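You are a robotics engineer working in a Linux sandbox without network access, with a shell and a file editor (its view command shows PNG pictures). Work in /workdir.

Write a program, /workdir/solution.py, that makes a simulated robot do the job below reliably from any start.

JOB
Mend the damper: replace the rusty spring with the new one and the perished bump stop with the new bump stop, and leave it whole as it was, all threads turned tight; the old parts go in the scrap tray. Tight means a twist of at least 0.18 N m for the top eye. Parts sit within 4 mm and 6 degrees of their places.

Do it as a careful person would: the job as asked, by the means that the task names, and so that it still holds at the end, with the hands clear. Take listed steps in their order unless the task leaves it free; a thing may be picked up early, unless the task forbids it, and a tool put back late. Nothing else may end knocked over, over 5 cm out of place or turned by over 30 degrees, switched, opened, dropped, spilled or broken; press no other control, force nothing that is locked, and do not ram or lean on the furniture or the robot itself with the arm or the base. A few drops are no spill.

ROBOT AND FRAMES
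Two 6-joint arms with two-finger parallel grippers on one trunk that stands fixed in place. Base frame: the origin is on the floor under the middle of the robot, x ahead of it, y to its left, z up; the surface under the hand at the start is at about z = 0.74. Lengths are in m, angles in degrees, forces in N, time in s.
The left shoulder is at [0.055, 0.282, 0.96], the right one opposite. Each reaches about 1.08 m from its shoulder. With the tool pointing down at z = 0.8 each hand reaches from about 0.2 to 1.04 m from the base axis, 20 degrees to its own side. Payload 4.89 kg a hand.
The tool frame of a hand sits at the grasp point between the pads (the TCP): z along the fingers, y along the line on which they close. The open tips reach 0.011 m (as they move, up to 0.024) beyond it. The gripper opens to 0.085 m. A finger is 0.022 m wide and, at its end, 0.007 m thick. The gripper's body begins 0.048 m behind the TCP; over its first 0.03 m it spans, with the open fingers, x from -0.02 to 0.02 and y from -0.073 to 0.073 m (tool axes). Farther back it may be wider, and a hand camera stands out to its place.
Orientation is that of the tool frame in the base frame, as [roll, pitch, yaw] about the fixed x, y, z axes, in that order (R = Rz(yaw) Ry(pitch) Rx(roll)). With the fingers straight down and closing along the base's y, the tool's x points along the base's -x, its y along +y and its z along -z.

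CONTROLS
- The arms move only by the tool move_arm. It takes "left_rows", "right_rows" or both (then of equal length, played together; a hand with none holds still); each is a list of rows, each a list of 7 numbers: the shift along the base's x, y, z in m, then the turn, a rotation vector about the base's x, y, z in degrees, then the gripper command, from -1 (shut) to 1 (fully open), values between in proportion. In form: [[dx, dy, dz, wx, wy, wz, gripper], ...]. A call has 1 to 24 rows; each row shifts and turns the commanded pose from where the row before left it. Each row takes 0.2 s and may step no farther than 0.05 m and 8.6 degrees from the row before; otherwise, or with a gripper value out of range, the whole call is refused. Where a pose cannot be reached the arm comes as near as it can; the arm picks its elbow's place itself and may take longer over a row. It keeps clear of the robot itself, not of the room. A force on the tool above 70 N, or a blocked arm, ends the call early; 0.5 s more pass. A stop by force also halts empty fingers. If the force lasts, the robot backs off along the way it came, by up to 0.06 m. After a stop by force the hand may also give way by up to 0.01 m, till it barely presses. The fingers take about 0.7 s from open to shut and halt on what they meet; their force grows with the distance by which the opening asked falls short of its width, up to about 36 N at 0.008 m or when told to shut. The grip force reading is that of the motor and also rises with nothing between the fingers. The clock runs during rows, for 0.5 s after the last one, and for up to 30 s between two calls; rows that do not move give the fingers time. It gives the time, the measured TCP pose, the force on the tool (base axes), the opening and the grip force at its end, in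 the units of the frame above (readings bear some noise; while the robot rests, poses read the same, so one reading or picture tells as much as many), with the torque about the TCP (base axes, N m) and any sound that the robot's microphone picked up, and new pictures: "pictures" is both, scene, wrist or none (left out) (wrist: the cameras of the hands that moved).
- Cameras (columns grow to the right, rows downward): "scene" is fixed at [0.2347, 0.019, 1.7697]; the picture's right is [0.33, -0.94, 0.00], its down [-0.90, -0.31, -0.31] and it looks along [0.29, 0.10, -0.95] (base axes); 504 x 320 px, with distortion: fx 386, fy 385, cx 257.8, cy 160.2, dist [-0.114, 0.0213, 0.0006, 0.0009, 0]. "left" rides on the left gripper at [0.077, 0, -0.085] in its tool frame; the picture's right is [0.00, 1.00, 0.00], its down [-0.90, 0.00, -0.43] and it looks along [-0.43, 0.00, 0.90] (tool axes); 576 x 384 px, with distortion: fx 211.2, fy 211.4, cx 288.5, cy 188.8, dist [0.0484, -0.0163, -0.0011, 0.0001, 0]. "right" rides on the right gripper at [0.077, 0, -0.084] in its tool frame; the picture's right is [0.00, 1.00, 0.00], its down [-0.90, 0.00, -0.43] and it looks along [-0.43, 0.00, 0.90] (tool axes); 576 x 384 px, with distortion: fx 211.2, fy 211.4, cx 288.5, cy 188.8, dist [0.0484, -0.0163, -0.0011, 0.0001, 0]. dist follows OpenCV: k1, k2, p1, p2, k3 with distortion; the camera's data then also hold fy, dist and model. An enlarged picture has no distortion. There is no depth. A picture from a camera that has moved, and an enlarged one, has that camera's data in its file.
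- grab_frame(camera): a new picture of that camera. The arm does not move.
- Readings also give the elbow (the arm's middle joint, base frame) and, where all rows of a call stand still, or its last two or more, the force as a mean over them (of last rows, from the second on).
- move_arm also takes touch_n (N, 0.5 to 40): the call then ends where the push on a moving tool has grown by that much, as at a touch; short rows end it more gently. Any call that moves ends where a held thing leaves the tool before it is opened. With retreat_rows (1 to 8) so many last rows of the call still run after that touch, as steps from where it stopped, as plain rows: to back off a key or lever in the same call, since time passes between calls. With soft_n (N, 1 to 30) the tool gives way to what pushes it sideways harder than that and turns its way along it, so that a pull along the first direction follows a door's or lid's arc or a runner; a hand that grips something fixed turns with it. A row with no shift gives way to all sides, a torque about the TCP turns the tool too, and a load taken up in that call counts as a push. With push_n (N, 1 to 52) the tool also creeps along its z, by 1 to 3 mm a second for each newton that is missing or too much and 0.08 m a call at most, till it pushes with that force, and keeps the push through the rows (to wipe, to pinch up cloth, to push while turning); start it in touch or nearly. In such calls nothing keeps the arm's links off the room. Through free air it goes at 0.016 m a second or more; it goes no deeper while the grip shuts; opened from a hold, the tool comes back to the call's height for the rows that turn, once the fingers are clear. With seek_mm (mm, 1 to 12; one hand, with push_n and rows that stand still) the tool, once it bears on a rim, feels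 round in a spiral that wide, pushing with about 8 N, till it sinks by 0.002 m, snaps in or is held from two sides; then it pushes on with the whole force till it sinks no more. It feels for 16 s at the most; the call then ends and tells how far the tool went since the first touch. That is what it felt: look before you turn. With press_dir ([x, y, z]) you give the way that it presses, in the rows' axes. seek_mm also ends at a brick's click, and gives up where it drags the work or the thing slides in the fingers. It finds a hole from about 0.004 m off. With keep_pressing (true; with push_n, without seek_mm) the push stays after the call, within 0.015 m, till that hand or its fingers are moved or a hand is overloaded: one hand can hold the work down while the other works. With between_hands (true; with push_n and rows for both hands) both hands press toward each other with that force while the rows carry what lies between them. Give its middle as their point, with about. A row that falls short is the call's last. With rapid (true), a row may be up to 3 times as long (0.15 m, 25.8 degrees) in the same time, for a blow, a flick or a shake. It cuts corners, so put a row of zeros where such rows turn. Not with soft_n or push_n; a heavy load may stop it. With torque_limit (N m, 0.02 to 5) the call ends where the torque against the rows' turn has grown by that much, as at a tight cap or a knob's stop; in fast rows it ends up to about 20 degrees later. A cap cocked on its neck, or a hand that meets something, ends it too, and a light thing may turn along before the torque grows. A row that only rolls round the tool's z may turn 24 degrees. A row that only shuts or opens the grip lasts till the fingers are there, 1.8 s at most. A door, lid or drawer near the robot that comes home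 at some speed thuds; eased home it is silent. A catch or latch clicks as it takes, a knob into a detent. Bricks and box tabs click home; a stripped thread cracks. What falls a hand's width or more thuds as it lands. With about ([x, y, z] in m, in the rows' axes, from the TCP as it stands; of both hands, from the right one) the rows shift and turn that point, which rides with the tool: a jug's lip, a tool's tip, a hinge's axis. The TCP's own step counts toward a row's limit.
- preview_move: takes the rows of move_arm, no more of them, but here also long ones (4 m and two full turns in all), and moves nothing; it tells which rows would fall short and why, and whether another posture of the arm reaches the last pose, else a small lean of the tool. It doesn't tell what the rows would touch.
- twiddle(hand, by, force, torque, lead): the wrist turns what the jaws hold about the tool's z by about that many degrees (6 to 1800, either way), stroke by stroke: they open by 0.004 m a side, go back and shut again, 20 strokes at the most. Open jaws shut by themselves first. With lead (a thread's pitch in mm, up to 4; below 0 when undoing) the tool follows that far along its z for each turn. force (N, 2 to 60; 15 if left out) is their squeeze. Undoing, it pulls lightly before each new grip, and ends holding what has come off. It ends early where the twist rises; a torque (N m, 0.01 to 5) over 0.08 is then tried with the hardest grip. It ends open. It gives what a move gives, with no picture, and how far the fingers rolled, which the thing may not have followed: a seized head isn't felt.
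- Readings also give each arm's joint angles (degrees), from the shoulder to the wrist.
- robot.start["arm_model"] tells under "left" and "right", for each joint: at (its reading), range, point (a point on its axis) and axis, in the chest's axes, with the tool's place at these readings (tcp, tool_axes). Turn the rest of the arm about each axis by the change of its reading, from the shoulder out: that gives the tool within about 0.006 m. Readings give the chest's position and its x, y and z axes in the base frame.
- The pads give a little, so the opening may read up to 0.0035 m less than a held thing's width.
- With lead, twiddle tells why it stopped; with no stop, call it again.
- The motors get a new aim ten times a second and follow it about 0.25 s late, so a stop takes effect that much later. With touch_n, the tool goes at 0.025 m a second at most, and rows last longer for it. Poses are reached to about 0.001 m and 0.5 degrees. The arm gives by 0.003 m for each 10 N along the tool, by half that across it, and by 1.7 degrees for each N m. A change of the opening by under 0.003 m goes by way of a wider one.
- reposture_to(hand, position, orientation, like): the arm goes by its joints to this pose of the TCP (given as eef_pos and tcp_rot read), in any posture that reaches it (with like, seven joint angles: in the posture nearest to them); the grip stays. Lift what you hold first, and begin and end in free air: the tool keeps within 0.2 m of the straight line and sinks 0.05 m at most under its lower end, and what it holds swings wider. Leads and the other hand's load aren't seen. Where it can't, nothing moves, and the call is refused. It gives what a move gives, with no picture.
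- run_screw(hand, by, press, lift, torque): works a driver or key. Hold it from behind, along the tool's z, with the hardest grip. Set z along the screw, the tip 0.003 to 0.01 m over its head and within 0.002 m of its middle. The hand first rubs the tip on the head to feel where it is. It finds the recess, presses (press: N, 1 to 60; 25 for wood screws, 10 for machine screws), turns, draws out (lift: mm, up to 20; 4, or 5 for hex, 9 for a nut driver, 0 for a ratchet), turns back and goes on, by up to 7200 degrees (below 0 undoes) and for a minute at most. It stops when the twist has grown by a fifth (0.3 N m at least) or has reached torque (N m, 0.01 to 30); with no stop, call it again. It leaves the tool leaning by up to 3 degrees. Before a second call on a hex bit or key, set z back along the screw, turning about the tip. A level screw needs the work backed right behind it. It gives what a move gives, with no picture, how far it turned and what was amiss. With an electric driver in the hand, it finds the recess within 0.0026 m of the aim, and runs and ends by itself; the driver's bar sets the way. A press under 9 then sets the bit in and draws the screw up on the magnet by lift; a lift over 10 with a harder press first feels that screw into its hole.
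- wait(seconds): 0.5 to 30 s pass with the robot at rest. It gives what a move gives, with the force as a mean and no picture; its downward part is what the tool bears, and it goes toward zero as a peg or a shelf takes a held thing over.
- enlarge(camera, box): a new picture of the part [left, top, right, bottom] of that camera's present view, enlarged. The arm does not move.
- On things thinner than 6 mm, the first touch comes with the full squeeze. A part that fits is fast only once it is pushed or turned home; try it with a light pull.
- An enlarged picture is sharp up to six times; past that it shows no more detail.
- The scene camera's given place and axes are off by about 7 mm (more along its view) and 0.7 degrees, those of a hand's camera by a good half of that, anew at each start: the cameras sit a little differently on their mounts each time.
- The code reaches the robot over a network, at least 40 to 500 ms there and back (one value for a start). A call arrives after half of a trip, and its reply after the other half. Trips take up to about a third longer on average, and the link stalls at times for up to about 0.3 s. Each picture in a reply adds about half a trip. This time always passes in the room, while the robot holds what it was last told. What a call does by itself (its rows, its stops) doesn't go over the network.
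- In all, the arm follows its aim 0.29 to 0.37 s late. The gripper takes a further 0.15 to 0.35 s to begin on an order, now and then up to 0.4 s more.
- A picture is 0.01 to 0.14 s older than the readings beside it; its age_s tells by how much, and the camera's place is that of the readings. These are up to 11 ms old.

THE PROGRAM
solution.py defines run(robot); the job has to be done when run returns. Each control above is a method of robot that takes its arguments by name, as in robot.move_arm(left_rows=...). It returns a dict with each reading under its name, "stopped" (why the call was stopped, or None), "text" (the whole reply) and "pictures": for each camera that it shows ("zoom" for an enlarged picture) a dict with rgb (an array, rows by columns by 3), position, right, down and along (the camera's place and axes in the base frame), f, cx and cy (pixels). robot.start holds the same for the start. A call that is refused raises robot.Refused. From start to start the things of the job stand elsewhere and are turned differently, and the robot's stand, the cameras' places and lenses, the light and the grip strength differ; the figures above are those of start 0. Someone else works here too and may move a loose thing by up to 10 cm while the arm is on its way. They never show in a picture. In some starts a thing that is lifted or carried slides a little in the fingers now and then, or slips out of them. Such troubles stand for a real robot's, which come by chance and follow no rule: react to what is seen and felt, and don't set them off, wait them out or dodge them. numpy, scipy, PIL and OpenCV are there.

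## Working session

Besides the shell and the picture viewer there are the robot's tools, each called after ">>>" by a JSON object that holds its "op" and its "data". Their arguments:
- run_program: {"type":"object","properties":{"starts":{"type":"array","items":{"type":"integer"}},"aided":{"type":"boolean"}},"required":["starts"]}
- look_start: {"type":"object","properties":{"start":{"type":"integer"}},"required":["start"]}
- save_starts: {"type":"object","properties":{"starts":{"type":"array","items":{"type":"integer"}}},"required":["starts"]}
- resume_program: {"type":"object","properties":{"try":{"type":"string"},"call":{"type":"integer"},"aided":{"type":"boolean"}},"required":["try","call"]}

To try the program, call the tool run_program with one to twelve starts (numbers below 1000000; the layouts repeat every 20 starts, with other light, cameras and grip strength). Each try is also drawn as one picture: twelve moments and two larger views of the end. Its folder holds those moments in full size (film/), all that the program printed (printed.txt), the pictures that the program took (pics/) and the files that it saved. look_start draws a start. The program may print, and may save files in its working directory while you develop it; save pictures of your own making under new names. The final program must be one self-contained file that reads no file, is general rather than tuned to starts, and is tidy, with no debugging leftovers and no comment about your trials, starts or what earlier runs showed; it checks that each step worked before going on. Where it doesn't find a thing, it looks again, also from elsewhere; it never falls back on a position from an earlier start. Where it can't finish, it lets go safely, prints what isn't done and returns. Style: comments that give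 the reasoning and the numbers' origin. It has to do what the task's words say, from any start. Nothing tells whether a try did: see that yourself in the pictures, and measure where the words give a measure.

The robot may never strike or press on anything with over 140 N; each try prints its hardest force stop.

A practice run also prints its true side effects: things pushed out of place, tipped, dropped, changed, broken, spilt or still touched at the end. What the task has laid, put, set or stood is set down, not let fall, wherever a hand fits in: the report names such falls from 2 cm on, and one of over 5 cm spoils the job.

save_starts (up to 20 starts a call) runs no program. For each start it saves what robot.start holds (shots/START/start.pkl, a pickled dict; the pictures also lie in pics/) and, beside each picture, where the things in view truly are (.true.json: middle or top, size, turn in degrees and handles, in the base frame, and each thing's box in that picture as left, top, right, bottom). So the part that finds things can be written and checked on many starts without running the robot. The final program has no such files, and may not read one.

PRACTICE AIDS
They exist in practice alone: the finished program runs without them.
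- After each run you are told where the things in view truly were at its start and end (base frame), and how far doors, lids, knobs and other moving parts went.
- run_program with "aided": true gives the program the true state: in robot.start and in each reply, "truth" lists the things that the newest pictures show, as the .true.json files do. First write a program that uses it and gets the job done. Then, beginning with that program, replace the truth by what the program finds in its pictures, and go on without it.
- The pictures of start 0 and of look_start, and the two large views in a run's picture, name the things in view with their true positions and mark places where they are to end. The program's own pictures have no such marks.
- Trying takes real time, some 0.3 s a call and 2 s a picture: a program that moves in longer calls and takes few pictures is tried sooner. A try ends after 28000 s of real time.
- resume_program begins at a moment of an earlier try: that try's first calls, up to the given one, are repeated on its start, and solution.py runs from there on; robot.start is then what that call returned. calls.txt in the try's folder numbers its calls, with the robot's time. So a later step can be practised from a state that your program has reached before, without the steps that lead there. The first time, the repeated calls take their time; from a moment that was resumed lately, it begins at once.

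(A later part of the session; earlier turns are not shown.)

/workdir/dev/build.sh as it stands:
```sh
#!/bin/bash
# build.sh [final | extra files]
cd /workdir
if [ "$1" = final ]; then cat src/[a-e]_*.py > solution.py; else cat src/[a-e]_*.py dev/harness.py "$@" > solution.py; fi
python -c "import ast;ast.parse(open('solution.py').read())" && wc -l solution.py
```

```bash
cd /workdir && cat dev/drops.py dev/knock.py; wc -l dev/harness.py; cat dev/lo.sh; cat /tmp/x.py
```

```text
# ---- recovery practice (dev only): let go of parts during carries. DROPS = {name: [first carry, second carry]} ----
TRIES=60
RNG=np.random.default_rng(SEED);SINCE=[0]
def drop(job,hand,part):
    B=job.bench;D=B.damper.pose[:2]
    r=np.random.default_rng(int(RNG.integers(1e6))+int(abs(hand.mount[3])*1e8))
    to=D+(np.array([r.uniform(-.08,.05),r.uniform(-.2,-.08)]) if hand.side=='right' else np.array([r.uniform(-.08,.05),r.uniform(.08,.18)]))
    if apart(hand.place,D)>.05: hand.travel(to,hand.yaw);to=D
    hand.to_height(hand.cruise)
    rows=hand.rows_through([(np.r_[to,hand.cruise],hand.yaw,hand.tilt)],.04,7)+[np.zeros(6)]*4
    k=int(r.integers(0,max(1,len(rows)-6)));c=min(1,2*(hand.width+.008)/.085-1)
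    at=hand.place
    rep=hand.robot.move_arm(**{hand.side+'_rows':[[*map(float,x),float(c) if i>=k else -1.] for i,x in enumerate(rows)]});hand.note(rep)
    say('FORCED DROP',part.name,'from',(at[:2]-D)*1e3,'to',(to-D)*1e3,'row',k,'of',len(rows)-4,'D',D*1e3)
    SINCE[0]=0;hand.load=None;hand.robot.wait(seconds=2);raise Setback(f'the {part.name} was dropped')
_move=Job.move;SEENP={};_take=Job.take
def take(job,h,p):
    SINCE[0]+=1
    if SINCE[0]>14: raise Trouble('dev: too many takes')
    return _take(job,h,p)
Job.take=take
def move(job,hand,part,deliver,alone=False):
    if alone: return _move(job,hand,part,deliver,alone)
    SINCE[0]=0;i=SEENP[part.name]=SEENP.get(part.name,-1)+1
    left=[(DROPS.get(part.name,[])+[0,0,0])[min(i,2)]]
    class D:
        def __eq__(s,o): return deliver==o
        def __call__(s,h,p):
            if left[0]: left[0]-=1;drop(job,h,p)
            return deliver(h,p)
    _move(job,hand,part,D() if left[0] else deliver)
    if STOP_AFTER==(part.name,i): raise Trouble('dev: done')
Job.move=move

# ---- dev only: the guide leaves the rod without the program's knowledge as the shroud is lost ----
_fit=Job.fit;KN=[]
def fit(job,hand,part):
    if part is job.shroud and not KN:
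        KN.append(1);job.park(hand,part);job.take(hand,job.guide)
        try: drop(job,hand,job.guide)
        finally:
            job.guide.pose=job.bench.seated(job.guide);job.guide.up=UP;part.pose=None;part.up=np.zeros(3);say('KNOCKED')
    return _fit(job,hand,part)
Job.fit=fit
95 dev/harness.py
#!/bin/bash
# lo.sh run start [pattern to begin at] : compact log
sed -n "/${3:-FORCED}/,\$p" runs/$1_start$2/out.txt | grep -v -E "^Not done|feel_top.*->   $|withdraw| end$|heard: thud$" | sed -E 's/^ *[0-9.]+ //; s/ +/ /g; s/Going on after a setback/SB/; s/(right|left) (top|spring|new|old|rusty|shroud)/\1 \2/; s/0.2500 0.2700 //; s/0.1300 0.4500 //; s/\.0([],])/\1/g; s/; the commanded.*//; s/ cpu .*//' | cut -c1-150
SEED=12;DROPS={'top eye':[0,1],'new spring':[1]};STOP_AFTER=None
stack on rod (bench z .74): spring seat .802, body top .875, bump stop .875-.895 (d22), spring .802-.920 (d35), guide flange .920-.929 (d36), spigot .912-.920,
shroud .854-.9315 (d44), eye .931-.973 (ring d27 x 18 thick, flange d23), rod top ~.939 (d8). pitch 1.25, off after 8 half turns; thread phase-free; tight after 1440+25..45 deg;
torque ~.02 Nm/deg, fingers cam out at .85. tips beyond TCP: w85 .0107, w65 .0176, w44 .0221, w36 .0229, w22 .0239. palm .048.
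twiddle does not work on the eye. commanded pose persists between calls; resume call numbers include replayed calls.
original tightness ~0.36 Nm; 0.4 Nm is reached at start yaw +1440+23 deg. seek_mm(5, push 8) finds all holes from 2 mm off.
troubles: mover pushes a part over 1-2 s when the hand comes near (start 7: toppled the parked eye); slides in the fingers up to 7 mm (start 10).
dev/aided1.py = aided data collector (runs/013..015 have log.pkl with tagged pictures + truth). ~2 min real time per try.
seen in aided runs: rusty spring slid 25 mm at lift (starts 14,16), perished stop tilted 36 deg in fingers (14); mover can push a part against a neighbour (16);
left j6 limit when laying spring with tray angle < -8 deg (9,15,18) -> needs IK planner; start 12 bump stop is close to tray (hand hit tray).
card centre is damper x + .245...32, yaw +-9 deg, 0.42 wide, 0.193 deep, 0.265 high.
## context 2
plan: right hand does everything; generic silhouette fit; rusty spring gripped at tilt -65, laid at +25; lying parts: pick +30, set down -60.
```

```bash
cd /workdir && cp -r src dev/src_v7 && echo "SEED=13;DROPS={'top eye':[0,1],'new spring':[1]};STOP_AFTER=None" > /tmp/x.py && dev/build.sh /tmp/x.py dev/drops.py
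```

```text
1697 solution.py
```

>>> {"op": "run_program", "data": {"starts": [183,184,185,186,187,188], "aided": true}}

```text
start 183: the program ran to its end; ended at 1363 s after 790 calls; force stops 0; side effects: none; picture: runs/046_start183/film.png
truly, at the start (base frame, m): new bump stop middle [0.72, -0.17, 0.75], turned 72.0 degrees; new spring middle [0.657, -0.217, 0.799], turned 131.0 degrees; blue shroud middle [0.605, -0.115, 0.893], turned -90.0 degrees; top eye middle [0.605, -0.115, 0.952], turned -90.0 degrees; rusty spring middle [0.605, -0.115, 0.861], turned -90.0 degrees; scrap top [0.593, 0.079, 0.744], turned -66.0 degrees
truly, at the end (base frame, m): new bump stop middle [0.605, -0.115, 0.885], turned -138.0 degrees; new spring middle [0.605, -0.115, 0.861], turned -4.0 degrees; blue shroud middle [0.605, -0.116, 0.893], turned 178.0 degrees; top eye middle [0.605, -0.115, 0.952], turned 90.0 degrees; rusty spring middle [0.573, 0.064, 0.761], turned 113.0 degrees; perished bump stop middle [0.657, 0.107, 0.754], turned -21.0 degrees; scrap top [0.593, 0.078, 0.744], turned -66.0 degrees; rubber bush middle [0.525, -0.455, 0.751], turned -90.0 degrees; rubber bush middle [0.525, -0.515, 0.751], turned -90.0 degrees; head nut middle [0.54, 0.39, 0.749], turned -90.0 degrees; head nut middle [0.54, 0.34, 0.749], turned -90.0 degrees; rubber bush middle [0.583, -0.455, 0.751], turned -90.0 degrees; rubber bush middle [0.583, -0.515, 0.751], turned -90.0 degrees; head nut middle [0.54, 0.29, 0.749], turned -90.0 degrees; hollow dowel middle [0.605, 0.375, 0.748], turned -90.0 degrees; wheel hub middle [0.575, -0.645, 0.768], turned -90.0 degrees
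the new spring was dropped.
the top eye was dropped.
the top eye is no longer where it was.
The top eye is tightened to 0.40 N m.
The damper is mended and the old parts are in the tray.

start 184: the program ran to its end; ended at 1463 s after 793 calls; force stops 0; side effects: none; picture: runs/046_start184/film.png
truly, at the start (base frame, m): new bump stop middle [0.48, -0.027, 0.75], turned -72.0 degrees; new spring middle [0.585, -0.181, 0.799], turned 180.0 degrees; blue shroud middle [0.555, 0.035, 0.893], turned -90.0 degrees; top eye middle [0.555, 0.035, 0.952], turned -90.0 degrees; rusty spring middle [0.555, 0.035, 0.861], turned -90.0 degrees; scrap top [0.526, 0.168, 0.744], turned -61.0 degrees; plug cap middle [0.555, 0.4, 0.764], turned -90.0 degrees
truly, at the end (base frame, m): new spring middle [0.554, 0.036, 0.861], turned 48.0 degrees; blue shroud middle [0.555, 0.036, 0.893], turned 74.0 degrees; top eye middle [0.555, 0.035, 0.952], turned -90.0 degrees; rusty spring middle [0.501, 0.161, 0.761], turned 120.0 degrees; perished bump stop middle [0.587, 0.202, 0.754], turned -15.0 degrees; scrap top [0.526, 0.168, 0.744], turned -61.0 degrees; head nut middle [0.49, 0.44, 0.749], turned -90.0 degrees; head nut middle [0.49, 0.49, 0.749], turned -90.0 degrees; wheel hub middle [0.525, -0.495, 0.768], turned -90.0 degrees; rubber bush middle [0.475, -0.365, 0.751], turned -90.0 degrees; head nut middle [0.49, 0.39, 0.749], turned -90.0 degrees; head nut middle [0.49, 0.54, 0.749], turned -90.0 degrees; plug cap middle [0.555, 0.4, 0.764], turned -90.0 degrees; rubber bush middle [0.475, -0.305, 0.751], turned -90.0 degrees; rubber bush middle [0.533, -0.365, 0.751], turned -90.0 degrees; hollow dowel middle [0.555, 0.465, 0.748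], turned -90.0 degrees
the new spring was dropped.
the top eye was dropped.
the top eye is no longer where it was.
The top eye is tightened to 0.51 N m.
The damper is mended and the old parts are in the tray.

start 185: the program ran to its end; ended at 1549 s after 822 calls; force stops 0; side effects: none; picture: runs/046_start185/film.png
truly, at the start (base frame, m): new bump stop middle [0.748, 0.038, 0.75], turned 26.0 degrees; new spring middle [0.64, -0.194, 0.799], turned -42.0 degrees; blue shroud middle [0.655, -0.015, 0.893], turned -90.0 degrees; top eye middle [0.655, -0.015, 0.952], turned -90.0 degrees; rusty spring middle [0.655, -0.015, 0.861], turned -90.0 degrees; scrap top [0.592, 0.156, 0.744], turned -100.0 degrees; scrap tray middle [0.592, 0.156, 0.755], turned -100.0 degrees
truly, at the end (base frame, m): new bump stop middle [0.655, -0.015, 0.885], turned -155.0 degrees; new spring middle [0.656, -0.015, 0.861], turned -129.0 degrees; spring guide middle [0.655, -0.015, 0.92], turned -179.0 degrees; blue shroud middle [0.656, -0.016, 0.893], turned 178.0 degrees; top eye middle [0.655, -0.015, 0.952], turned 91.0 degrees; rusty spring middle [0.571, 0.162, 0.761], turned 80.0 degrees; perished bump stop middle [0.66, 0.142, 0.754], turned -126.0 degrees; scrap top [0.592, 0.156, 0.744], turned -100.0 degrees; rubber bush middle [0.575, -0.415, 0.751], turned -90.0 degrees; head nut middle [0.59, 0.44, 0.749], turned -90.0 degrees; head nut middle [0.59, 0.49, 0.749], turned -90.0 degrees; rubber bush middle [0.575, -0.355, 0.751], turned -90.0 degrees; head nut middle [0.59, 0.39, 0.749], turned -90.0 degrees; head nut middle [0.59, 0.34, 0.749], turned -90.0 degrees; wheel hub middle [0.625, -0.545, 0.768], turned -90.0 degrees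; rubber bush middle [0.633, -0.415, 0.751], turned -90.0 degrees
the new spring was dropped.
the top eye was dropped.
The top eye is tightened to 0.31 N m.
The top eye is tightened to 0.42 N m.
The damper is mended and the old parts are in the tray.

start 186: the program ran to its end; ended at 1469 s after 834 calls; force stops 0; side effects: none; picture: runs/046_start186/film.png
truly, at the start (base frame, m): new bump stop middle [0.701, 0.041, 0.75], turned 10.0 degrees; new spring middle [0.687, -0.239, 0.799], turned -157.0 degrees; blue shroud middle [0.605, -0.015, 0.893], turned -90.0 degrees; top eye middle [0.605, -0.015, 0.952], turned -90.0 degrees; rusty spring middle [0.605, -0.015, 0.861], turned -90.0 degrees; scrap top [0.533, 0.132, 0.744], turned -68.0 degrees; scrap tray middle [0.533, 0.132, 0.755], turned -68.0 degrees; rubber bush middle [0.525, -0.355, 0.751], turned -90.0 degrees; rubber bush middle [0.583, -0.355, 0.751], turned -90.0 degrees
truly, at the end (base frame, m): new bump stop middle [0.605, -0.015, 0.885], turned 155.0 degrees; new spring middle [0.605, -0.016, 0.861], turned 126.0 degrees; spring guide middle [0.605, -0.016, 0.92], turned -173.0 degrees; blue shroud middle [0.605, -0.016, 0.893], turned -169.0 degrees; top eye middle [0.605, -0.015, 0.952], turned 90.0 degrees; rusty spring middle [0.506, 0.125, 0.761], turned 112.0 degrees; perished bump stop middle [0.596, 0.157, 0.754], turned -22.0 degrees; scrap top [0.533, 0.132, 0.744], turned -68.0 degrees; rubber bush middle [0.525, -0.415, 0.751], turned -90.0 degrees; head nut middle [0.54, 0.49, 0.749], turned -90.0 degrees; head nut middle [0.54, 0.44, 0.749], turned -90.0 degrees; head nut middle [0.54, 0.39, 0.749], turned -90.0 degrees; rubber bush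 middle [0.525, -0.355, 0.751], turned -90.0 degrees; wheel hub middle [0.575, -0.545, 0.768], turned -90.0 degrees; head nut middle [0.54, 0.34, 0.749], turned -90.0 degrees; rubber bush middle [0.583, -0.415, 0.751], turned -90.0 degrees
the new bump stop is no longer where it was.
the new spring was dropped.
the top eye was dropped.
The top eye is tightened to 0.37 N m.
The damper is mended and the old parts are in the tray.

start 187: the program ran to its end; ended at 1273 s after 636 calls; force stops 0; side effects: none; picture: runs/046_start187/film.png
truly, at the start (base frame, m): new bump stop middle [0.768, -0.043, 0.75], turned 10.0 degrees; new spring middle [0.589, -0.116, 0.799], turned -21.0 degrees; blue shroud middle [0.655, -0.015, 0.893], turned -90.0 degrees; top eye middle [0.655, -0.015, 0.952], turned -90.0 degrees; rusty spring middle [0.655, -0.015, 0.861], turned -90.0 degrees; scrap top [0.61, 0.143, 0.744], turned -86.0 degrees
truly, at the end (base frame, m): new bump stop middle [0.655, -0.014, 0.885], turned 70.0 degrees; new spring middle [0.655, -0.015, 0.861], turned 84.0 degrees; spring guide middle [0.655, -0.015, 0.92], turned -173.0 degrees; blue shroud middle [0.655, -0.014, 0.893], turned -175.0 degrees; top eye middle [0.655, -0.015, 0.952], turned -90.0 degrees; rusty spring middle [0.588, 0.136, 0.761], turned 94.0 degrees; perished bump stop middle [0.681, 0.146, 0.754], turned -41.0 degrees; scrap top [0.61, 0.143, 0.744], turned -86.0 degrees; rubber bush middle [0.575, -0.415, 0.751], turned -90.0 degrees; head nut middle [0.59, 0.44, 0.749], turned -90.0 degrees; head nut middle [0.59, 0.49, 0.749], turned -90.0 degrees; rubber bush middle [0.575, -0.355, 0.751], turned -90.0 degrees; head nut middle [0.59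, 0.39, 0.749], turned -90.0 degrees; head nut middle [0.59, 0.34, 0.749], turned -90.0 degrees; wheel hub middle [0.625, -0.545, 0.768], turned -90.0 degrees; rubber bush middle [0.633, -0.415, 0.751], turned -90.0 degrees
the new spring was dropped.
the top eye was dropped.
The top eye is tightened to 0.45 N m.
The damper is mended and the old parts are in the tray.

start 188: the program ran to its end; ended at 1196 s after 674 calls; force stops 0; side effects: none; picture: runs/046_start188/film.png
truly, at the start (base frame, m): new bump stop middle [0.612, -0.147, 0.75], turned -156.0 degrees; new spring middle [0.712, -0.162, 0.799], turned -157.0 degrees; blue shroud middle [0.605, -0.015, 0.893], turned -90.0 degrees; top eye middle [0.605, -0.015, 0.952], turned -90.0 degrees; rusty spring middle [0.605, -0.015, 0.861], turned -90.0 degrees; scrap top [0.525, 0.174, 0.744], turned -85.0 degrees; plug cap middle [0.605, 0.35, 0.764], turned -90.0 degrees; scrap tray middle [0.525, 0.174, 0.755], turned -85.0 degrees; head nut middle [0.54, 0.34, 0.749], turned -90.0 degrees
truly, at the end (base frame, m): new bump stop middle [0.605, -0.015, 0.885], turned -100.0 degrees; new spring middle [0.605, -0.015, 0.861], turned 84.0 degrees; spring guide middle [0.605, -0.015, 0.92], turned -170.0 degrees; blue shroud middle [0.604, -0.015, 0.893], turned -172.0 degrees; top eye middle [0.605, -0.015, 0.952], turned 91.0 degrees; rusty spring middle [0.5, 0.175, 0.761], turned 96.0 degrees; perished bump stop middle [0.596, 0.18, 0.754], turned -40.0 degrees; scrap top [0.525, 0.174, 0.744], turned -85.0 degrees; rubber bush middle [0.525, -0.415, 0.751], turned -90.0 degrees; head nut middle [0.54, 0.44, 0.749], turned -90.0 degrees; head nut middle [0.54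, 0.49, 0.749], turned -90.0 degrees; head nut middle [0.54, 0.39, 0.749], turned -90.0 degrees; rubber bush middle [0.525, -0.355, 0.751], turned -90.0 degrees; wheel hub middle [0.575, -0.545, 0.768], turned -90.0 degrees; head nut middle [0.54, 0.34, 0.749], turned -90.0 degrees; rubber bush middle [0.583, -0.415, 0.751], turned -90.0 degrees
the new spring was dropped.
the top eye was dropped.
The top eye is tightened to 0.38 N m.
The damper is mended and the old parts are in the tray.
```

```bash
cd /workdir && for s in 183 184; do echo == $s; grep -E "feel_top|feel_on_rod" runs/046_start$s/out.txt | cut -c1-140 | tail -16; done; dev/build.sh final; grep -c "" solution.py; grep -n -i -E "truth|open\(|pickle|dev:|say\(" solution.py
```

```text
== 183
  93.2 #51    feel_top right top eye 0.0200 -> -0.0001  
 573.4 #328   feel_top right new bump stop 0.0170 -> 0.0001  
 620.3 #357    feel_top right new spring 0.0170 ->   
 647.7 #372   feel_top right new bump stop 0.0170 -> 0.0002  
 726.2 #417   feel_top right new bump stop 0.0170 -> 0.0004  
 808.2 #459   feel_top right new bump stop 0.0170 -> -0.0003  
 860.8 #495   feel_top right new spring 0.0170 -> 0.0002  
 929.5 #530   feel_top right spring guide 0.0115 -> 0.0002  
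 982.5 #565   feel_top right shroud 0.0085 -> 0.0003  
1031.1 #598    feel_top right top eye 0.0170 ->   
1057.6 #614   feel_top right shroud 0.0085 -> 0.0004  
1104.9 #640   feel_top right shroud 0.0085 -> 0.0002  
1183.8 #681   feel_top right shroud 0.0085 -> 0.0005  
1330.2 #774   feel_top right top eye 0.0170 -> -0.0001  
== 184
  96.3 #51    feel_top right top eye 0.0200 -> 0.0001  
 546.9 #289   feel_top right new bump stop 0.0170 -> -0.0012  
 600.8 #321    feel_top right new spring 0.0170 ->   
 631.5 #337   feel_top right new bump stop 0.0170 -> -0.0010  
 715.1 #381   feel_top right new bump stop 0.0170 -> -0.0006  
 804.6 #426   feel_top right new bump stop 0.0170 -> -0.0000  
 855.1 #456   feel_top right new spring 0.0170 -> 0.0001  
 910.4 #489   feel_top right spring guide 0.0115 -> -0.0001  
 970.1 #523   feel_top right shroud 0.0085 -> -0.0000  
1022.6 #557    feel_top right top eye 0.0170 ->   
1048.1 #571   feel_top right shroud 0.0085 -> 0.0002  
1128.8 #615   feel_top right shroud 0.0085 -> 0.0002  
1173.3 #637   feel_top right shroud 0.0085 -> 0.0002  
1269.7 #684   feel_top right shroud 0.0085 -> 0.0002  
1429.8 #777   feel_top right top eye 0.0170 -> 0.0000  
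1566 solution.py
1566
```

View /workdir/runs/046_start184/film.png

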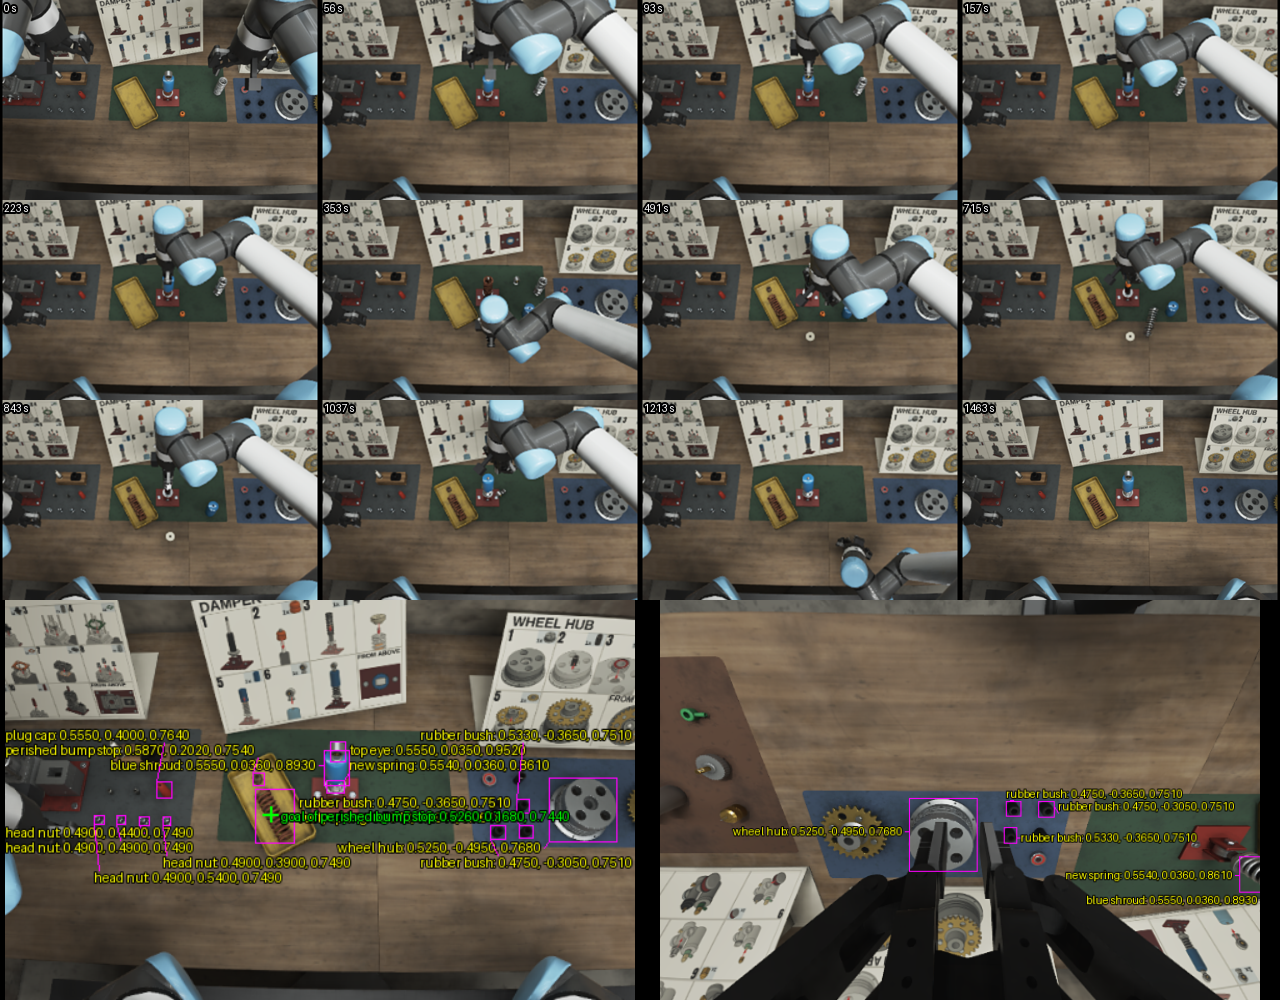

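>>> {"op": "run_program", "data": {"starts": [210,211,212,213,214,215,216,217,218,219], "aided": false}}

```text
start 210: the program ran to its end; ended at 873 s after 499 calls; force stops 0; side effects: none; picture: runs/047_start210/film.png
truly, at the start (base frame, m): new bump stop middle [0.541, -0.071, 0.75], turned -85.0 degrees; new spring middle [0.646, -0.207, 0.799], turned -30.0 degrees; blue shroud middle [0.655, -0.115, 0.893], turned -90.0 degrees; top eye middle [0.655, -0.115, 0.952], turned -90.0 degrees; rusty spring middle [0.655, -0.115, 0.861], turned -90.0 degrees; scrap top [0.66, 0.082, 0.744], turned -83.0 degrees
truly, at the end (base frame, m): new spring middle [0.654, -0.114, 0.861], turned 104.0 degrees; blue shroud middle [0.654, -0.115, 0.893], turned -177.0 degrees; top eye middle [0.655, -0.115, 0.952], turned 91.0 degrees; rusty spring middle [0.633, 0.084, 0.761], turned 97.0 degrees; perished bump stop middle [0.729, 0.092, 0.754], turned -39.0 degrees; scrap top [0.66, 0.082, 0.744], turned -83.0 degrees; rubber bush middle [0.575, -0.455, 0.751], turned -90.0 degrees; rubber bush middle [0.575, -0.515, 0.751], turned -90.0 degrees; head nut middle [0.59, 0.39, 0.749], turned -90.0 degrees; head nut middle [0.59, 0.34, 0.749], turned -90.0 degrees; rubber bush middle [0.633, -0.455, 0.751], turned -90.0 degrees; rubber bush middle [0.633, -0.515, 0.751], turned -90.0 degrees; head nut middle [0.59, 0.29, 0.749], turned -90.0 degrees; hollow dowel middle [0.655, 0.375, 0.748], turned -90.0 degrees; wheel hub middle [0.625, -0.645, 0.768], turned -90.0 degrees; head nut middle [0.59, 0.24, 0.749], turned -90.0 degrees
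The top eye is tightened to 0.37 N m.
The damper is mended and the old parts are in the tray.

start 211: the program ran to its end; ended at 1005 s after 515 calls; force stops 0; side effects: none; picture: runs/047_start211/film.png
truly, at the start (base frame, m): new bump stop middle [0.466, -0.17, 0.75], turned -140.0 degrees; new spring middle [0.524, -0.181, 0.799], turned 179.0 degrees; blue shroud middle [0.605, -0.115, 0.893], turned -90.0 degrees; top eye middle [0.605, -0.115, 0.952], turned -90.0 degrees; rusty spring middle [0.605, -0.115, 0.861], turned -90.0 degrees; scrap top [0.52, 0.057, 0.744], turned -84.0 degrees
truly, at the end (base frame, m): new bump stop middle [0.605, -0.115, 0.885], turned -25.0 degrees; new spring middle [0.605, -0.115, 0.861], turned -46.0 degrees; spring guide middle [0.605, -0.115, 0.92], turned -167.0 degrees; blue shroud middle [0.606, -0.115, 0.893], turned -174.0 degrees; top eye middle [0.605, -0.115, 0.952], turned 90.0 degrees; rusty spring middle [0.496, 0.049, 0.761], turned 97.0 degrees; perished bump stop middle [0.591, 0.065, 0.754], turned -38.0 degrees; scrap top [0.52, 0.057, 0.744], turned -84.0 degrees; rubber bush middle [0.525, -0.455, 0.751], turned -90.0 degrees; rubber bush middle [0.525, -0.515, 0.751], turned -90.0 degrees; head nut middle [0.54, 0.39, 0.749], turned -90.0 degrees; head nut middle [0.54, 0.34, 0.749], turned -90.0 degrees; rubber bush middle [0.583, -0.455, 0.751], turned -90.0 degrees; rubber bush middle [0.583, -0.515, 0.751], turned -90.0 degrees; head nut middle [0.54, 0.29, 0.749], turned -90.0 degrees; hollow dowel middle [0.605, 0.375, 0.748], turned -90.0 degrees
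The top eye is tightened to 0.47 N m.
The damper is mended and the old parts are in the tray.

start 212: the program ran to its end; ended at 871 s after 497 calls; force stops 0; side effects: none; picture: runs/047_start212/film.png
truly, at the start (base frame, m): new bump stop middle [0.743, -0.042, 0.75], turned -98.0 degrees; new spring middle [0.471, -0.123, 0.799], turned -50.0 degrees; blue shroud middle [0.605, -0.065, 0.893], turned -90.0 degrees; top eye middle [0.605, -0.065, 0.952], turned -90.0 degrees; rusty spring middle [0.605, -0.065, 0.861], turned -90.0 degrees; scrap top [0.673, 0.088, 0.744], turned -115.0 degrees
truly, at the end (base frame, m): new bump stop middle [0.605, -0.065, 0.885], turned -81.0 degrees; new spring middle [0.605, -0.065, 0.861], turned 89.0 degrees; spring guide middle [0.605, -0.065, 0.92], turned -159.0 degrees; blue shroud middle [0.605, -0.066, 0.893], turned 101.0 degrees; top eye middle [0.605, -0.065, 0.952], turned -89.0 degrees; rusty spring middle [0.652, 0.103, 0.761], turned 66.0 degrees; perished bump stop middle [0.738, 0.06, 0.754], turned -160.0 degrees; scrap top [0.673, 0.088, 0.744], turned -115.0 degrees; rubber bush middle [0.525, -0.465, 0.751], turned -90.0 degrees; rubber bush middle [0.525, -0.405, 0.751], turned -90.0 degrees; head nut middle [0.54, 0.44, 0.749], turned -90.0 degrees; head nut middle [0.54, 0.39, 0.749], turned -90.0 degrees; head nut middle [0.54, 0.34, 0.749], turned -90.0 degrees; rubber bush middle [0.583, -0.465, 0.751], turned -90.0 degrees; rubber bush middle [0.583, -0.405, 0.751], turned -90.0 degrees; wheel hub middle [0.575, -0.595, 0.768], turned -90.0 degrees
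Going on after a setback: the shroud is no longer where it was.
The top eye is tightened to 0.33 N m.
The damper is mended and the old parts are in the tray.

start 213: the program ran to its end; ended at 979 s after 487 calls; force stops 0; side effects: none; picture: runs/047_start213/film.png
truly, at the start (base frame, m): new bump stop middle [0.656, -0.171, 0.75], turned -24.0 degrees; new spring middle [0.592, 0.069, 0.799], turned -126.0 degrees; blue shroud middle [0.655, 0.035, 0.893], turned -90.0 degrees; top eye middle [0.655, 0.035, 0.952], turned -90.0 degrees; rusty spring middle [0.655, 0.035, 0.861], turned -90.0 degrees; scrap top [0.691, 0.2, 0.744], turned -67.0 degrees
truly, at the end (base frame, m): new spring middle [0.655, 0.035, 0.861], turned 19.0 degrees; blue shroud middle [0.656, 0.034, 0.893], turned -179.0 degrees; top eye middle [0.655, 0.035, 0.952], turned 92.0 degrees; rusty spring middle [0.667, 0.195, 0.761], turned 113.0 degrees; perished bump stop middle [0.755, 0.228, 0.754], turned -21.0 degrees; scrap top [0.691, 0.2, 0.744], turned -67.0 degrees; head nut middle [0.59, 0.44, 0.749], turned -90.0 degrees; head nut middle [0.59, 0.49, 0.749], turned -90.0 degrees; rubber bush middle [0.575, -0.365, 0.751], turned -90.0 degrees; head nut middle [0.59, 0.39, 0.749], turned -90.0 degrees; head nut middle [0.59, 0.54, 0.749], turned -90.0 degrees; wheel hub middle [0.625, -0.495, 0.768], turned -90.0 degrees; rubber bush middle [0.575, -0.305, 0.751], turned -90.0 degrees; plug cap middle [0.655, 0.4, 0.764], turned -90.0 degrees; rubber bush middle [0.633, -0.365, 0.751], turned -90.0 degrees; hollow dowel middle [0.655, 0.465, 0.748], turned -90.0 degrees
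The top eye is tightened to 0.43 N m.
The damper is mended and the old parts are in the tray.

start 214: the program ran to its end; ended at 956 s after 535 calls; force stops 0; side effects: none; picture: runs/047_start214/film.png
truly, at the start (base frame, m): new bump stop middle [0.669, -0.076, 0.75], turned 108.0 degrees; new spring middle [0.613, 0.007, 0.799], turned -96.0 degrees; blue shroud middle [0.555, 0.035, 0.893], turned -90.0 degrees; top eye middle [0.555, 0.035, 0.952], turned -90.0 degrees; rusty spring middle [0.555, 0.035, 0.861], turned -90.0 degrees; scrap top [0.555, 0.21, 0.744], turned -71.0 degrees; plug cap middle [0.555, 0.4, 0.764], turned -90.0 degrees; reed valve middle [0.635, 0.435, 0.771], turned -90.0 degrees; spark plug middle [0.635, 0.505, 0.794], turned -90.0 degrees; head nut middle [0.49, 0.39, 0.749], turned -90.0 degrees
truly, at the end (base frame, m): new bump stop middle [0.555, 0.035, 0.885], turned 167.0 degrees; new spring middle [0.555, 0.034, 0.861], turned 90.0 degrees; blue shroud middle [0.555, 0.034, 0.893], turned -180.0 degrees; top eye middle [0.555, 0.035, 0.952], turned 89.0 degrees; rusty spring middle [0.528, 0.207, 0.761], turned 109.0 degrees; perished bump stop middle [0.622, 0.234, 0.754], turned -25.0 degrees; scrap top [0.555, 0.21, 0.744], turned -71.0 degrees; head nut middle [0.49, 0.44, 0.749], turned -90.0 degrees; head nut middle [0.49, 0.49, 0.749], turned -90.0 degrees; head nut middle [0.49, 0.39, 0.749], turned -90.0 degrees; wheel hub middle [0.525, -0.495, 0.768], turned -90.0 degrees; rubber bush middle [0.475, -0.365, 0.751], turned -90.0 degrees; head nut middle [0.49, 0.54, 0.749], turned -90.0 degrees; plug cap middle [0.555, 0.4, 0.764], turned -90.0 degrees; rubber bush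 middle [0.475, -0.305, 0.751], turned -90.0 degrees; hollow dowel middle [0.555, 0.465, 0.748], turned -90.0 degrees
The top eye is tightened to 0.37 N m.
The damper is mended and the old parts are in the tray.

start 215: the program ran to its end; ended at 858 s after 466 calls; force stops 0; side effects: none; picture: runs/047_start215/film.png
truly, at the start (base frame, m): new bump stop middle [0.487, -0.165, 0.75], turned 89.0 degrees; new spring middle [0.505, -0.072, 0.799], turned -135.0 degrees; blue shroud middle [0.555, 0.035, 0.893], turned -90.0 degrees; top eye middle [0.555, 0.035, 0.952], turned -90.0 degrees; rusty spring middle [0.555, 0.035, 0.861], turned -90.0 degrees; scrap top [0.537, 0.245, 0.744], turned -112.0 degrees
truly, at the end (base frame, m): new bump stop middle [0.555, 0.035, 0.885], turned 134.0 degrees; new spring middle [0.555, 0.035, 0.861], turned -1.0 degrees; spring guide middle [0.555, 0.035, 0.92], turned -160.0 degrees; blue shroud middle [0.555, 0.034, 0.893], turned -168.0 degrees; top eye middle [0.555, 0.035, 0.952], turned 91.0 degrees; rusty spring middle [0.526, 0.245, 0.761], turned 68.0 degrees; perished bump stop middle [0.611, 0.216, 0.754], turned -157.0 degrees; scrap top [0.537, 0.245, 0.744], turned -112.0 degrees; head nut middle [0.49, 0.44, 0.749], turned -90.0 degrees; head nut middle [0.49, 0.49, 0.749], turned -90.0 degrees; wheel hub middle [0.525, -0.495, 0.768], turned -90.0 degrees; rubber bush middle [0.475, -0.365, 0.751], turned -90.0 degrees; head nut middle [0.49, 0.39, 0.749], turned -90.0 degrees; head nut middle [0.49, 0.54, 0.749], turned -90.0 degrees; plug cap middle [0.555, 0.4, 0.764], turned -90.0 degrees; rubber bush middle [0.475, -0.305, 0.751], turned -90.0 degrees
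The top eye is tightened to 0.37 N m.
The damper is mended and the old parts are in the tray.

start 216: the program ran to its end; ended at 873 s after 493 calls; force stops 0; side effects: none; picture: runs/047_start216/film.png
truly, at the start (base frame, m): new bump stop middle [0.571, -0.181, 0.75], turned -117.0 degrees; new spring middle [0.652, -0.042, 0.799], turned 147.0 degrees; blue shroud middle [0.555, 0.035, 0.893], turned -90.0 degrees; top eye middle [0.555, 0.035, 0.952], turned -90.0 degrees; rusty spring middle [0.555, 0.035, 0.861], turned -90.0 degrees; scrap top [0.441, 0.191, 0.744], turned -84.0 degrees; rubber bush middle [0.533, -0.305, 0.751], turned -90.0 degrees; rubber bush middle [0.475, -0.305, 0.751], turned -90.0 degrees
truly, at the end (base frame, m): new bump stop middle [0.555, 0.035, 0.885], turned 22.0 degrees; new spring middle [0.555, 0.035, 0.861], turned -80.0 degrees; spring guide middle [0.555, 0.035, 0.92], turned 156.0 degrees; blue shroud middle [0.555, 0.036, 0.893], turned -178.0 degrees; top eye middle [0.555, 0.035, 0.952], turned 89.0 degrees; rusty spring middle [0.418, 0.193, 0.761], turned 96.0 degrees; perished bump stop middle [0.509, 0.198, 0.754], turned -39.0 degrees; scrap top [0.441, 0.191, 0.744], turned -84.0 degrees; head nut middle [0.49, 0.44, 0.749], turned -90.0 degrees; head nut middle [0.49, 0.49, 0.749], turned -90.0 degrees; wheel hub middle [0.525, -0.495, 0.768], turned -90.0 degrees; rubber bush middle [0.475, -0.365, 0.751], turned -90.0 degrees; head nut middle [0.49, 0.39, 0.749], turned -90.0 degrees; head nut middle [0.49, 0.54, 0.749], turned -90.0 degrees; plug cap middle [0.555, 0.4, 0.764], turned -90.0 degrees; rubber bush middle [0.475, -0.305, 0.751], turned -90.0 degrees
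The top eye is tightened to 0.35 N m.
The damper is mended and the old parts are in the tray.

start 217: the program ran to its end; ended at 907 s after 491 calls; force stops 0; side effects: none; picture: runs/047_start217/film.png
truly, at the start (base frame, m): new bump stop middle [0.47, -0.048, 0.75], turned 40.0 degrees; new spring middle [0.562, -0.17, 0.799], turned -179.0 degrees; blue shroud middle [0.555, -0.065, 0.893], turned -90.0 degrees; top eye middle [0.555, -0.065, 0.952], turned -90.0 degrees; rusty spring middle [0.555, -0.065, 0.861], turned -90.0 degrees; scrap top [0.506, 0.113, 0.744], turned -108.0 degrees; rubber bush middle [0.533, -0.405, 0.751], turned -90.0 degrees; wheel bearing middle [0.595, -0.4, 0.745], turned -90.0 degrees; rubber bush middle [0.475, -0.405, 0.751], turned -90.0 degrees; spacer tube middle [0.595, -0.465, 0.757], turned -90.0 degrees
truly, at the end (base frame, m): new bump stop middle [0.556, -0.065, 0.885], turned 113.0 degrees; new spring middle [0.556, -0.065, 0.861], turned -48.0 degrees; spring guide middle [0.556, -0.065, 0.92], turned 179.0 degrees; blue shroud middle [0.556, -0.064, 0.893], turned -179.0 degrees; top eye middle [0.555, -0.065, 0.952], turned -91.0 degrees; rusty spring middle [0.48, 0.115, 0.761], turned 72.0 degrees; perished bump stop middle [0.573, 0.09, 0.754], turned -153.0 degrees; scrap top [0.506, 0.113, 0.744], turned -108.0 degrees; rubber bush middle [0.475, -0.465, 0.751], turned -90.0 degrees; rubber bush middle [0.475, -0.405, 0.751], turned -90.0 degrees; head nut middle [0.49, 0.44, 0.749], turned -90.0 degrees; head nut middle [0.49, 0.39, 0.749], turned -90.0 degrees; rubber bush middle [0.533, -0.465, 0.751], turned -90.0 degrees; head nut middle [0.49, 0.34, 0.749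], turned -90.0 degrees; rubber bush middle [0.533, -0.405, 0.751], turned -90.0 degrees; wheel hub middle [0.525, -0.595, 0.768], turned -90.0 degrees
The top eye is tightened to 0.36 N m.
The damper is mended and the old parts are in the tray.

start 218: the program ran to its end; ended at 1055 s after 538 calls; force stops 0; side effects: none; picture: runs/047_start218/film.png
truly, at the start (base frame, m): new bump stop middle [0.564, -0.141, 0.75], turned -89.0 degrees; new spring middle [0.666, -0.159, 0.799], turned -153.0 degrees; blue shroud middle [0.605, -0.015, 0.893], turned -90.0 degrees; top eye middle [0.605, -0.015, 0.952], turned -90.0 degrees; rusty spring middle [0.605, -0.015, 0.861], turned -90.0 degrees; scrap top [0.586, 0.187, 0.744], turned -110.0 degrees; scrap tray middle [0.586, 0.187, 0.755], turned -110.0 degrees; damper leaflet middle [0.85, -0.062, 0.873], turned -91.0 degrees; rubber bush middle [0.583, -0.355, 0.751], turned -90.0 degrees; rubber bush middle [0.525, -0.355, 0.751], turned -90.0 degrees
truly, at the end (base frame, m): new bump stop middle [0.605, -0.015, 0.885], turned -44.0 degrees; new spring middle [0.605, -0.014, 0.861], turned -20.0 degrees; spring guide middle [0.605, -0.015, 0.92], turned 180.0 degrees; blue shroud middle [0.605, -0.016, 0.893], turned 177.0 degrees; top eye middle [0.605, -0.015, 0.952], turned 90.0 degrees; rusty spring middle [0.563, 0.2, 0.761], turned 70.0 degrees; perished bump stop middle [0.651, 0.163, 0.754], turned -156.0 degrees; scrap top [0.586, 0.187, 0.744], turned -110.0 degrees; rubber bush middle [0.525, -0.415, 0.751], turned -90.0 degrees; head nut middle [0.54, 0.44, 0.749], turned -90.0 degrees; head nut middle [0.54, 0.49, 0.749], turned -90.0 degrees; rubber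 bush middle [0.525, -0.355, 0.751], turned -90.0 degrees; head nut middle [0.54, 0.39, 0.749], turned -90.0 degrees; wheel hub middle [0.575, -0.545, 0.768], turned -90.0 degrees; head nut middle [0.54, 0.34, 0.749], turned -90.0 degrees; rubber bush middle [0.583, -0.415, 0.751], turned -90.0 degrees
Going on after a setback: the top eye is no longer where it was.
The top eye is tightened to 0.42 N m.
The damper is mended and the old parts are in the tray.

start 219: the program ran to its end; ended at 1382 s after 715 calls; force stops 0; side effects: none; picture: runs/047_start219/film.png
truly, at the start (base frame, m): new bump stop middle [0.446, -0.145, 0.75], turned -47.0 degrees; new spring middle [0.605, -0.132, 0.799], turned -26.0 degrees; blue shroud middle [0.605, -0.015, 0.893], turned -90.0 degrees; top eye middle [0.605, -0.015, 0.952], turned -90.0 degrees; rusty spring middle [0.605, -0.015, 0.861], turned -90.0 degrees; scrap top [0.637, 0.14, 0.744], turned -80.0 degrees; rubber bush middle [0.525, -0.355, 0.751], turned -90.0 degrees; rubber bush middle [0.583, -0.355, 0.751], turned -90.0 degrees
truly, at the end (base frame, m): new spring middle [0.605, -0.015, 0.861], turned 114.0 degrees; spring guide middle [0.605, -0.015, 0.92], turned 65.0 degrees; blue shroud middle [0.604, -0.015, 0.893], turned -180.0 degrees; top eye middle [0.605, -0.015, 0.952], turned 90.0 degrees; rusty spring middle [0.613, 0.129, 0.761], turned 100.0 degrees; perished bump stop middle [0.704, 0.151, 0.754], turned -35.0 degrees; scrap top [0.637, 0.14, 0.744], turned -80.0 degrees; rubber bush middle [0.525, -0.415, 0.751], turned -90.0 degrees; head nut middle [0.54, 0.44, 0.749], turned -90.0 degrees; head nut middle [0.54, 0.49, 0.749], turned -90.0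 degrees; rubber bush middle [0.525, -0.355, 0.751], turned -90.0 degrees; head nut middle [0.54, 0.39, 0.749], turned -90.0 degrees; wheel hub middle [0.575, -0.545, 0.768], turned -90.0 degrees; head nut middle [0.54, 0.34, 0.749], turned -90.0 degrees; rubber bush middle [0.583, -0.415, 0.751], turned -90.0 degrees; rubber bush middle [0.583, -0.355, 0.751], turned -90.0 degrees
Going on after a setback: the spring guide slipped out of the fingers.
The top eye is tightened to 0.33 N m.
The top eye is tightened to 0.35 N m.
The damper is mended and the old parts are in the tray.
```

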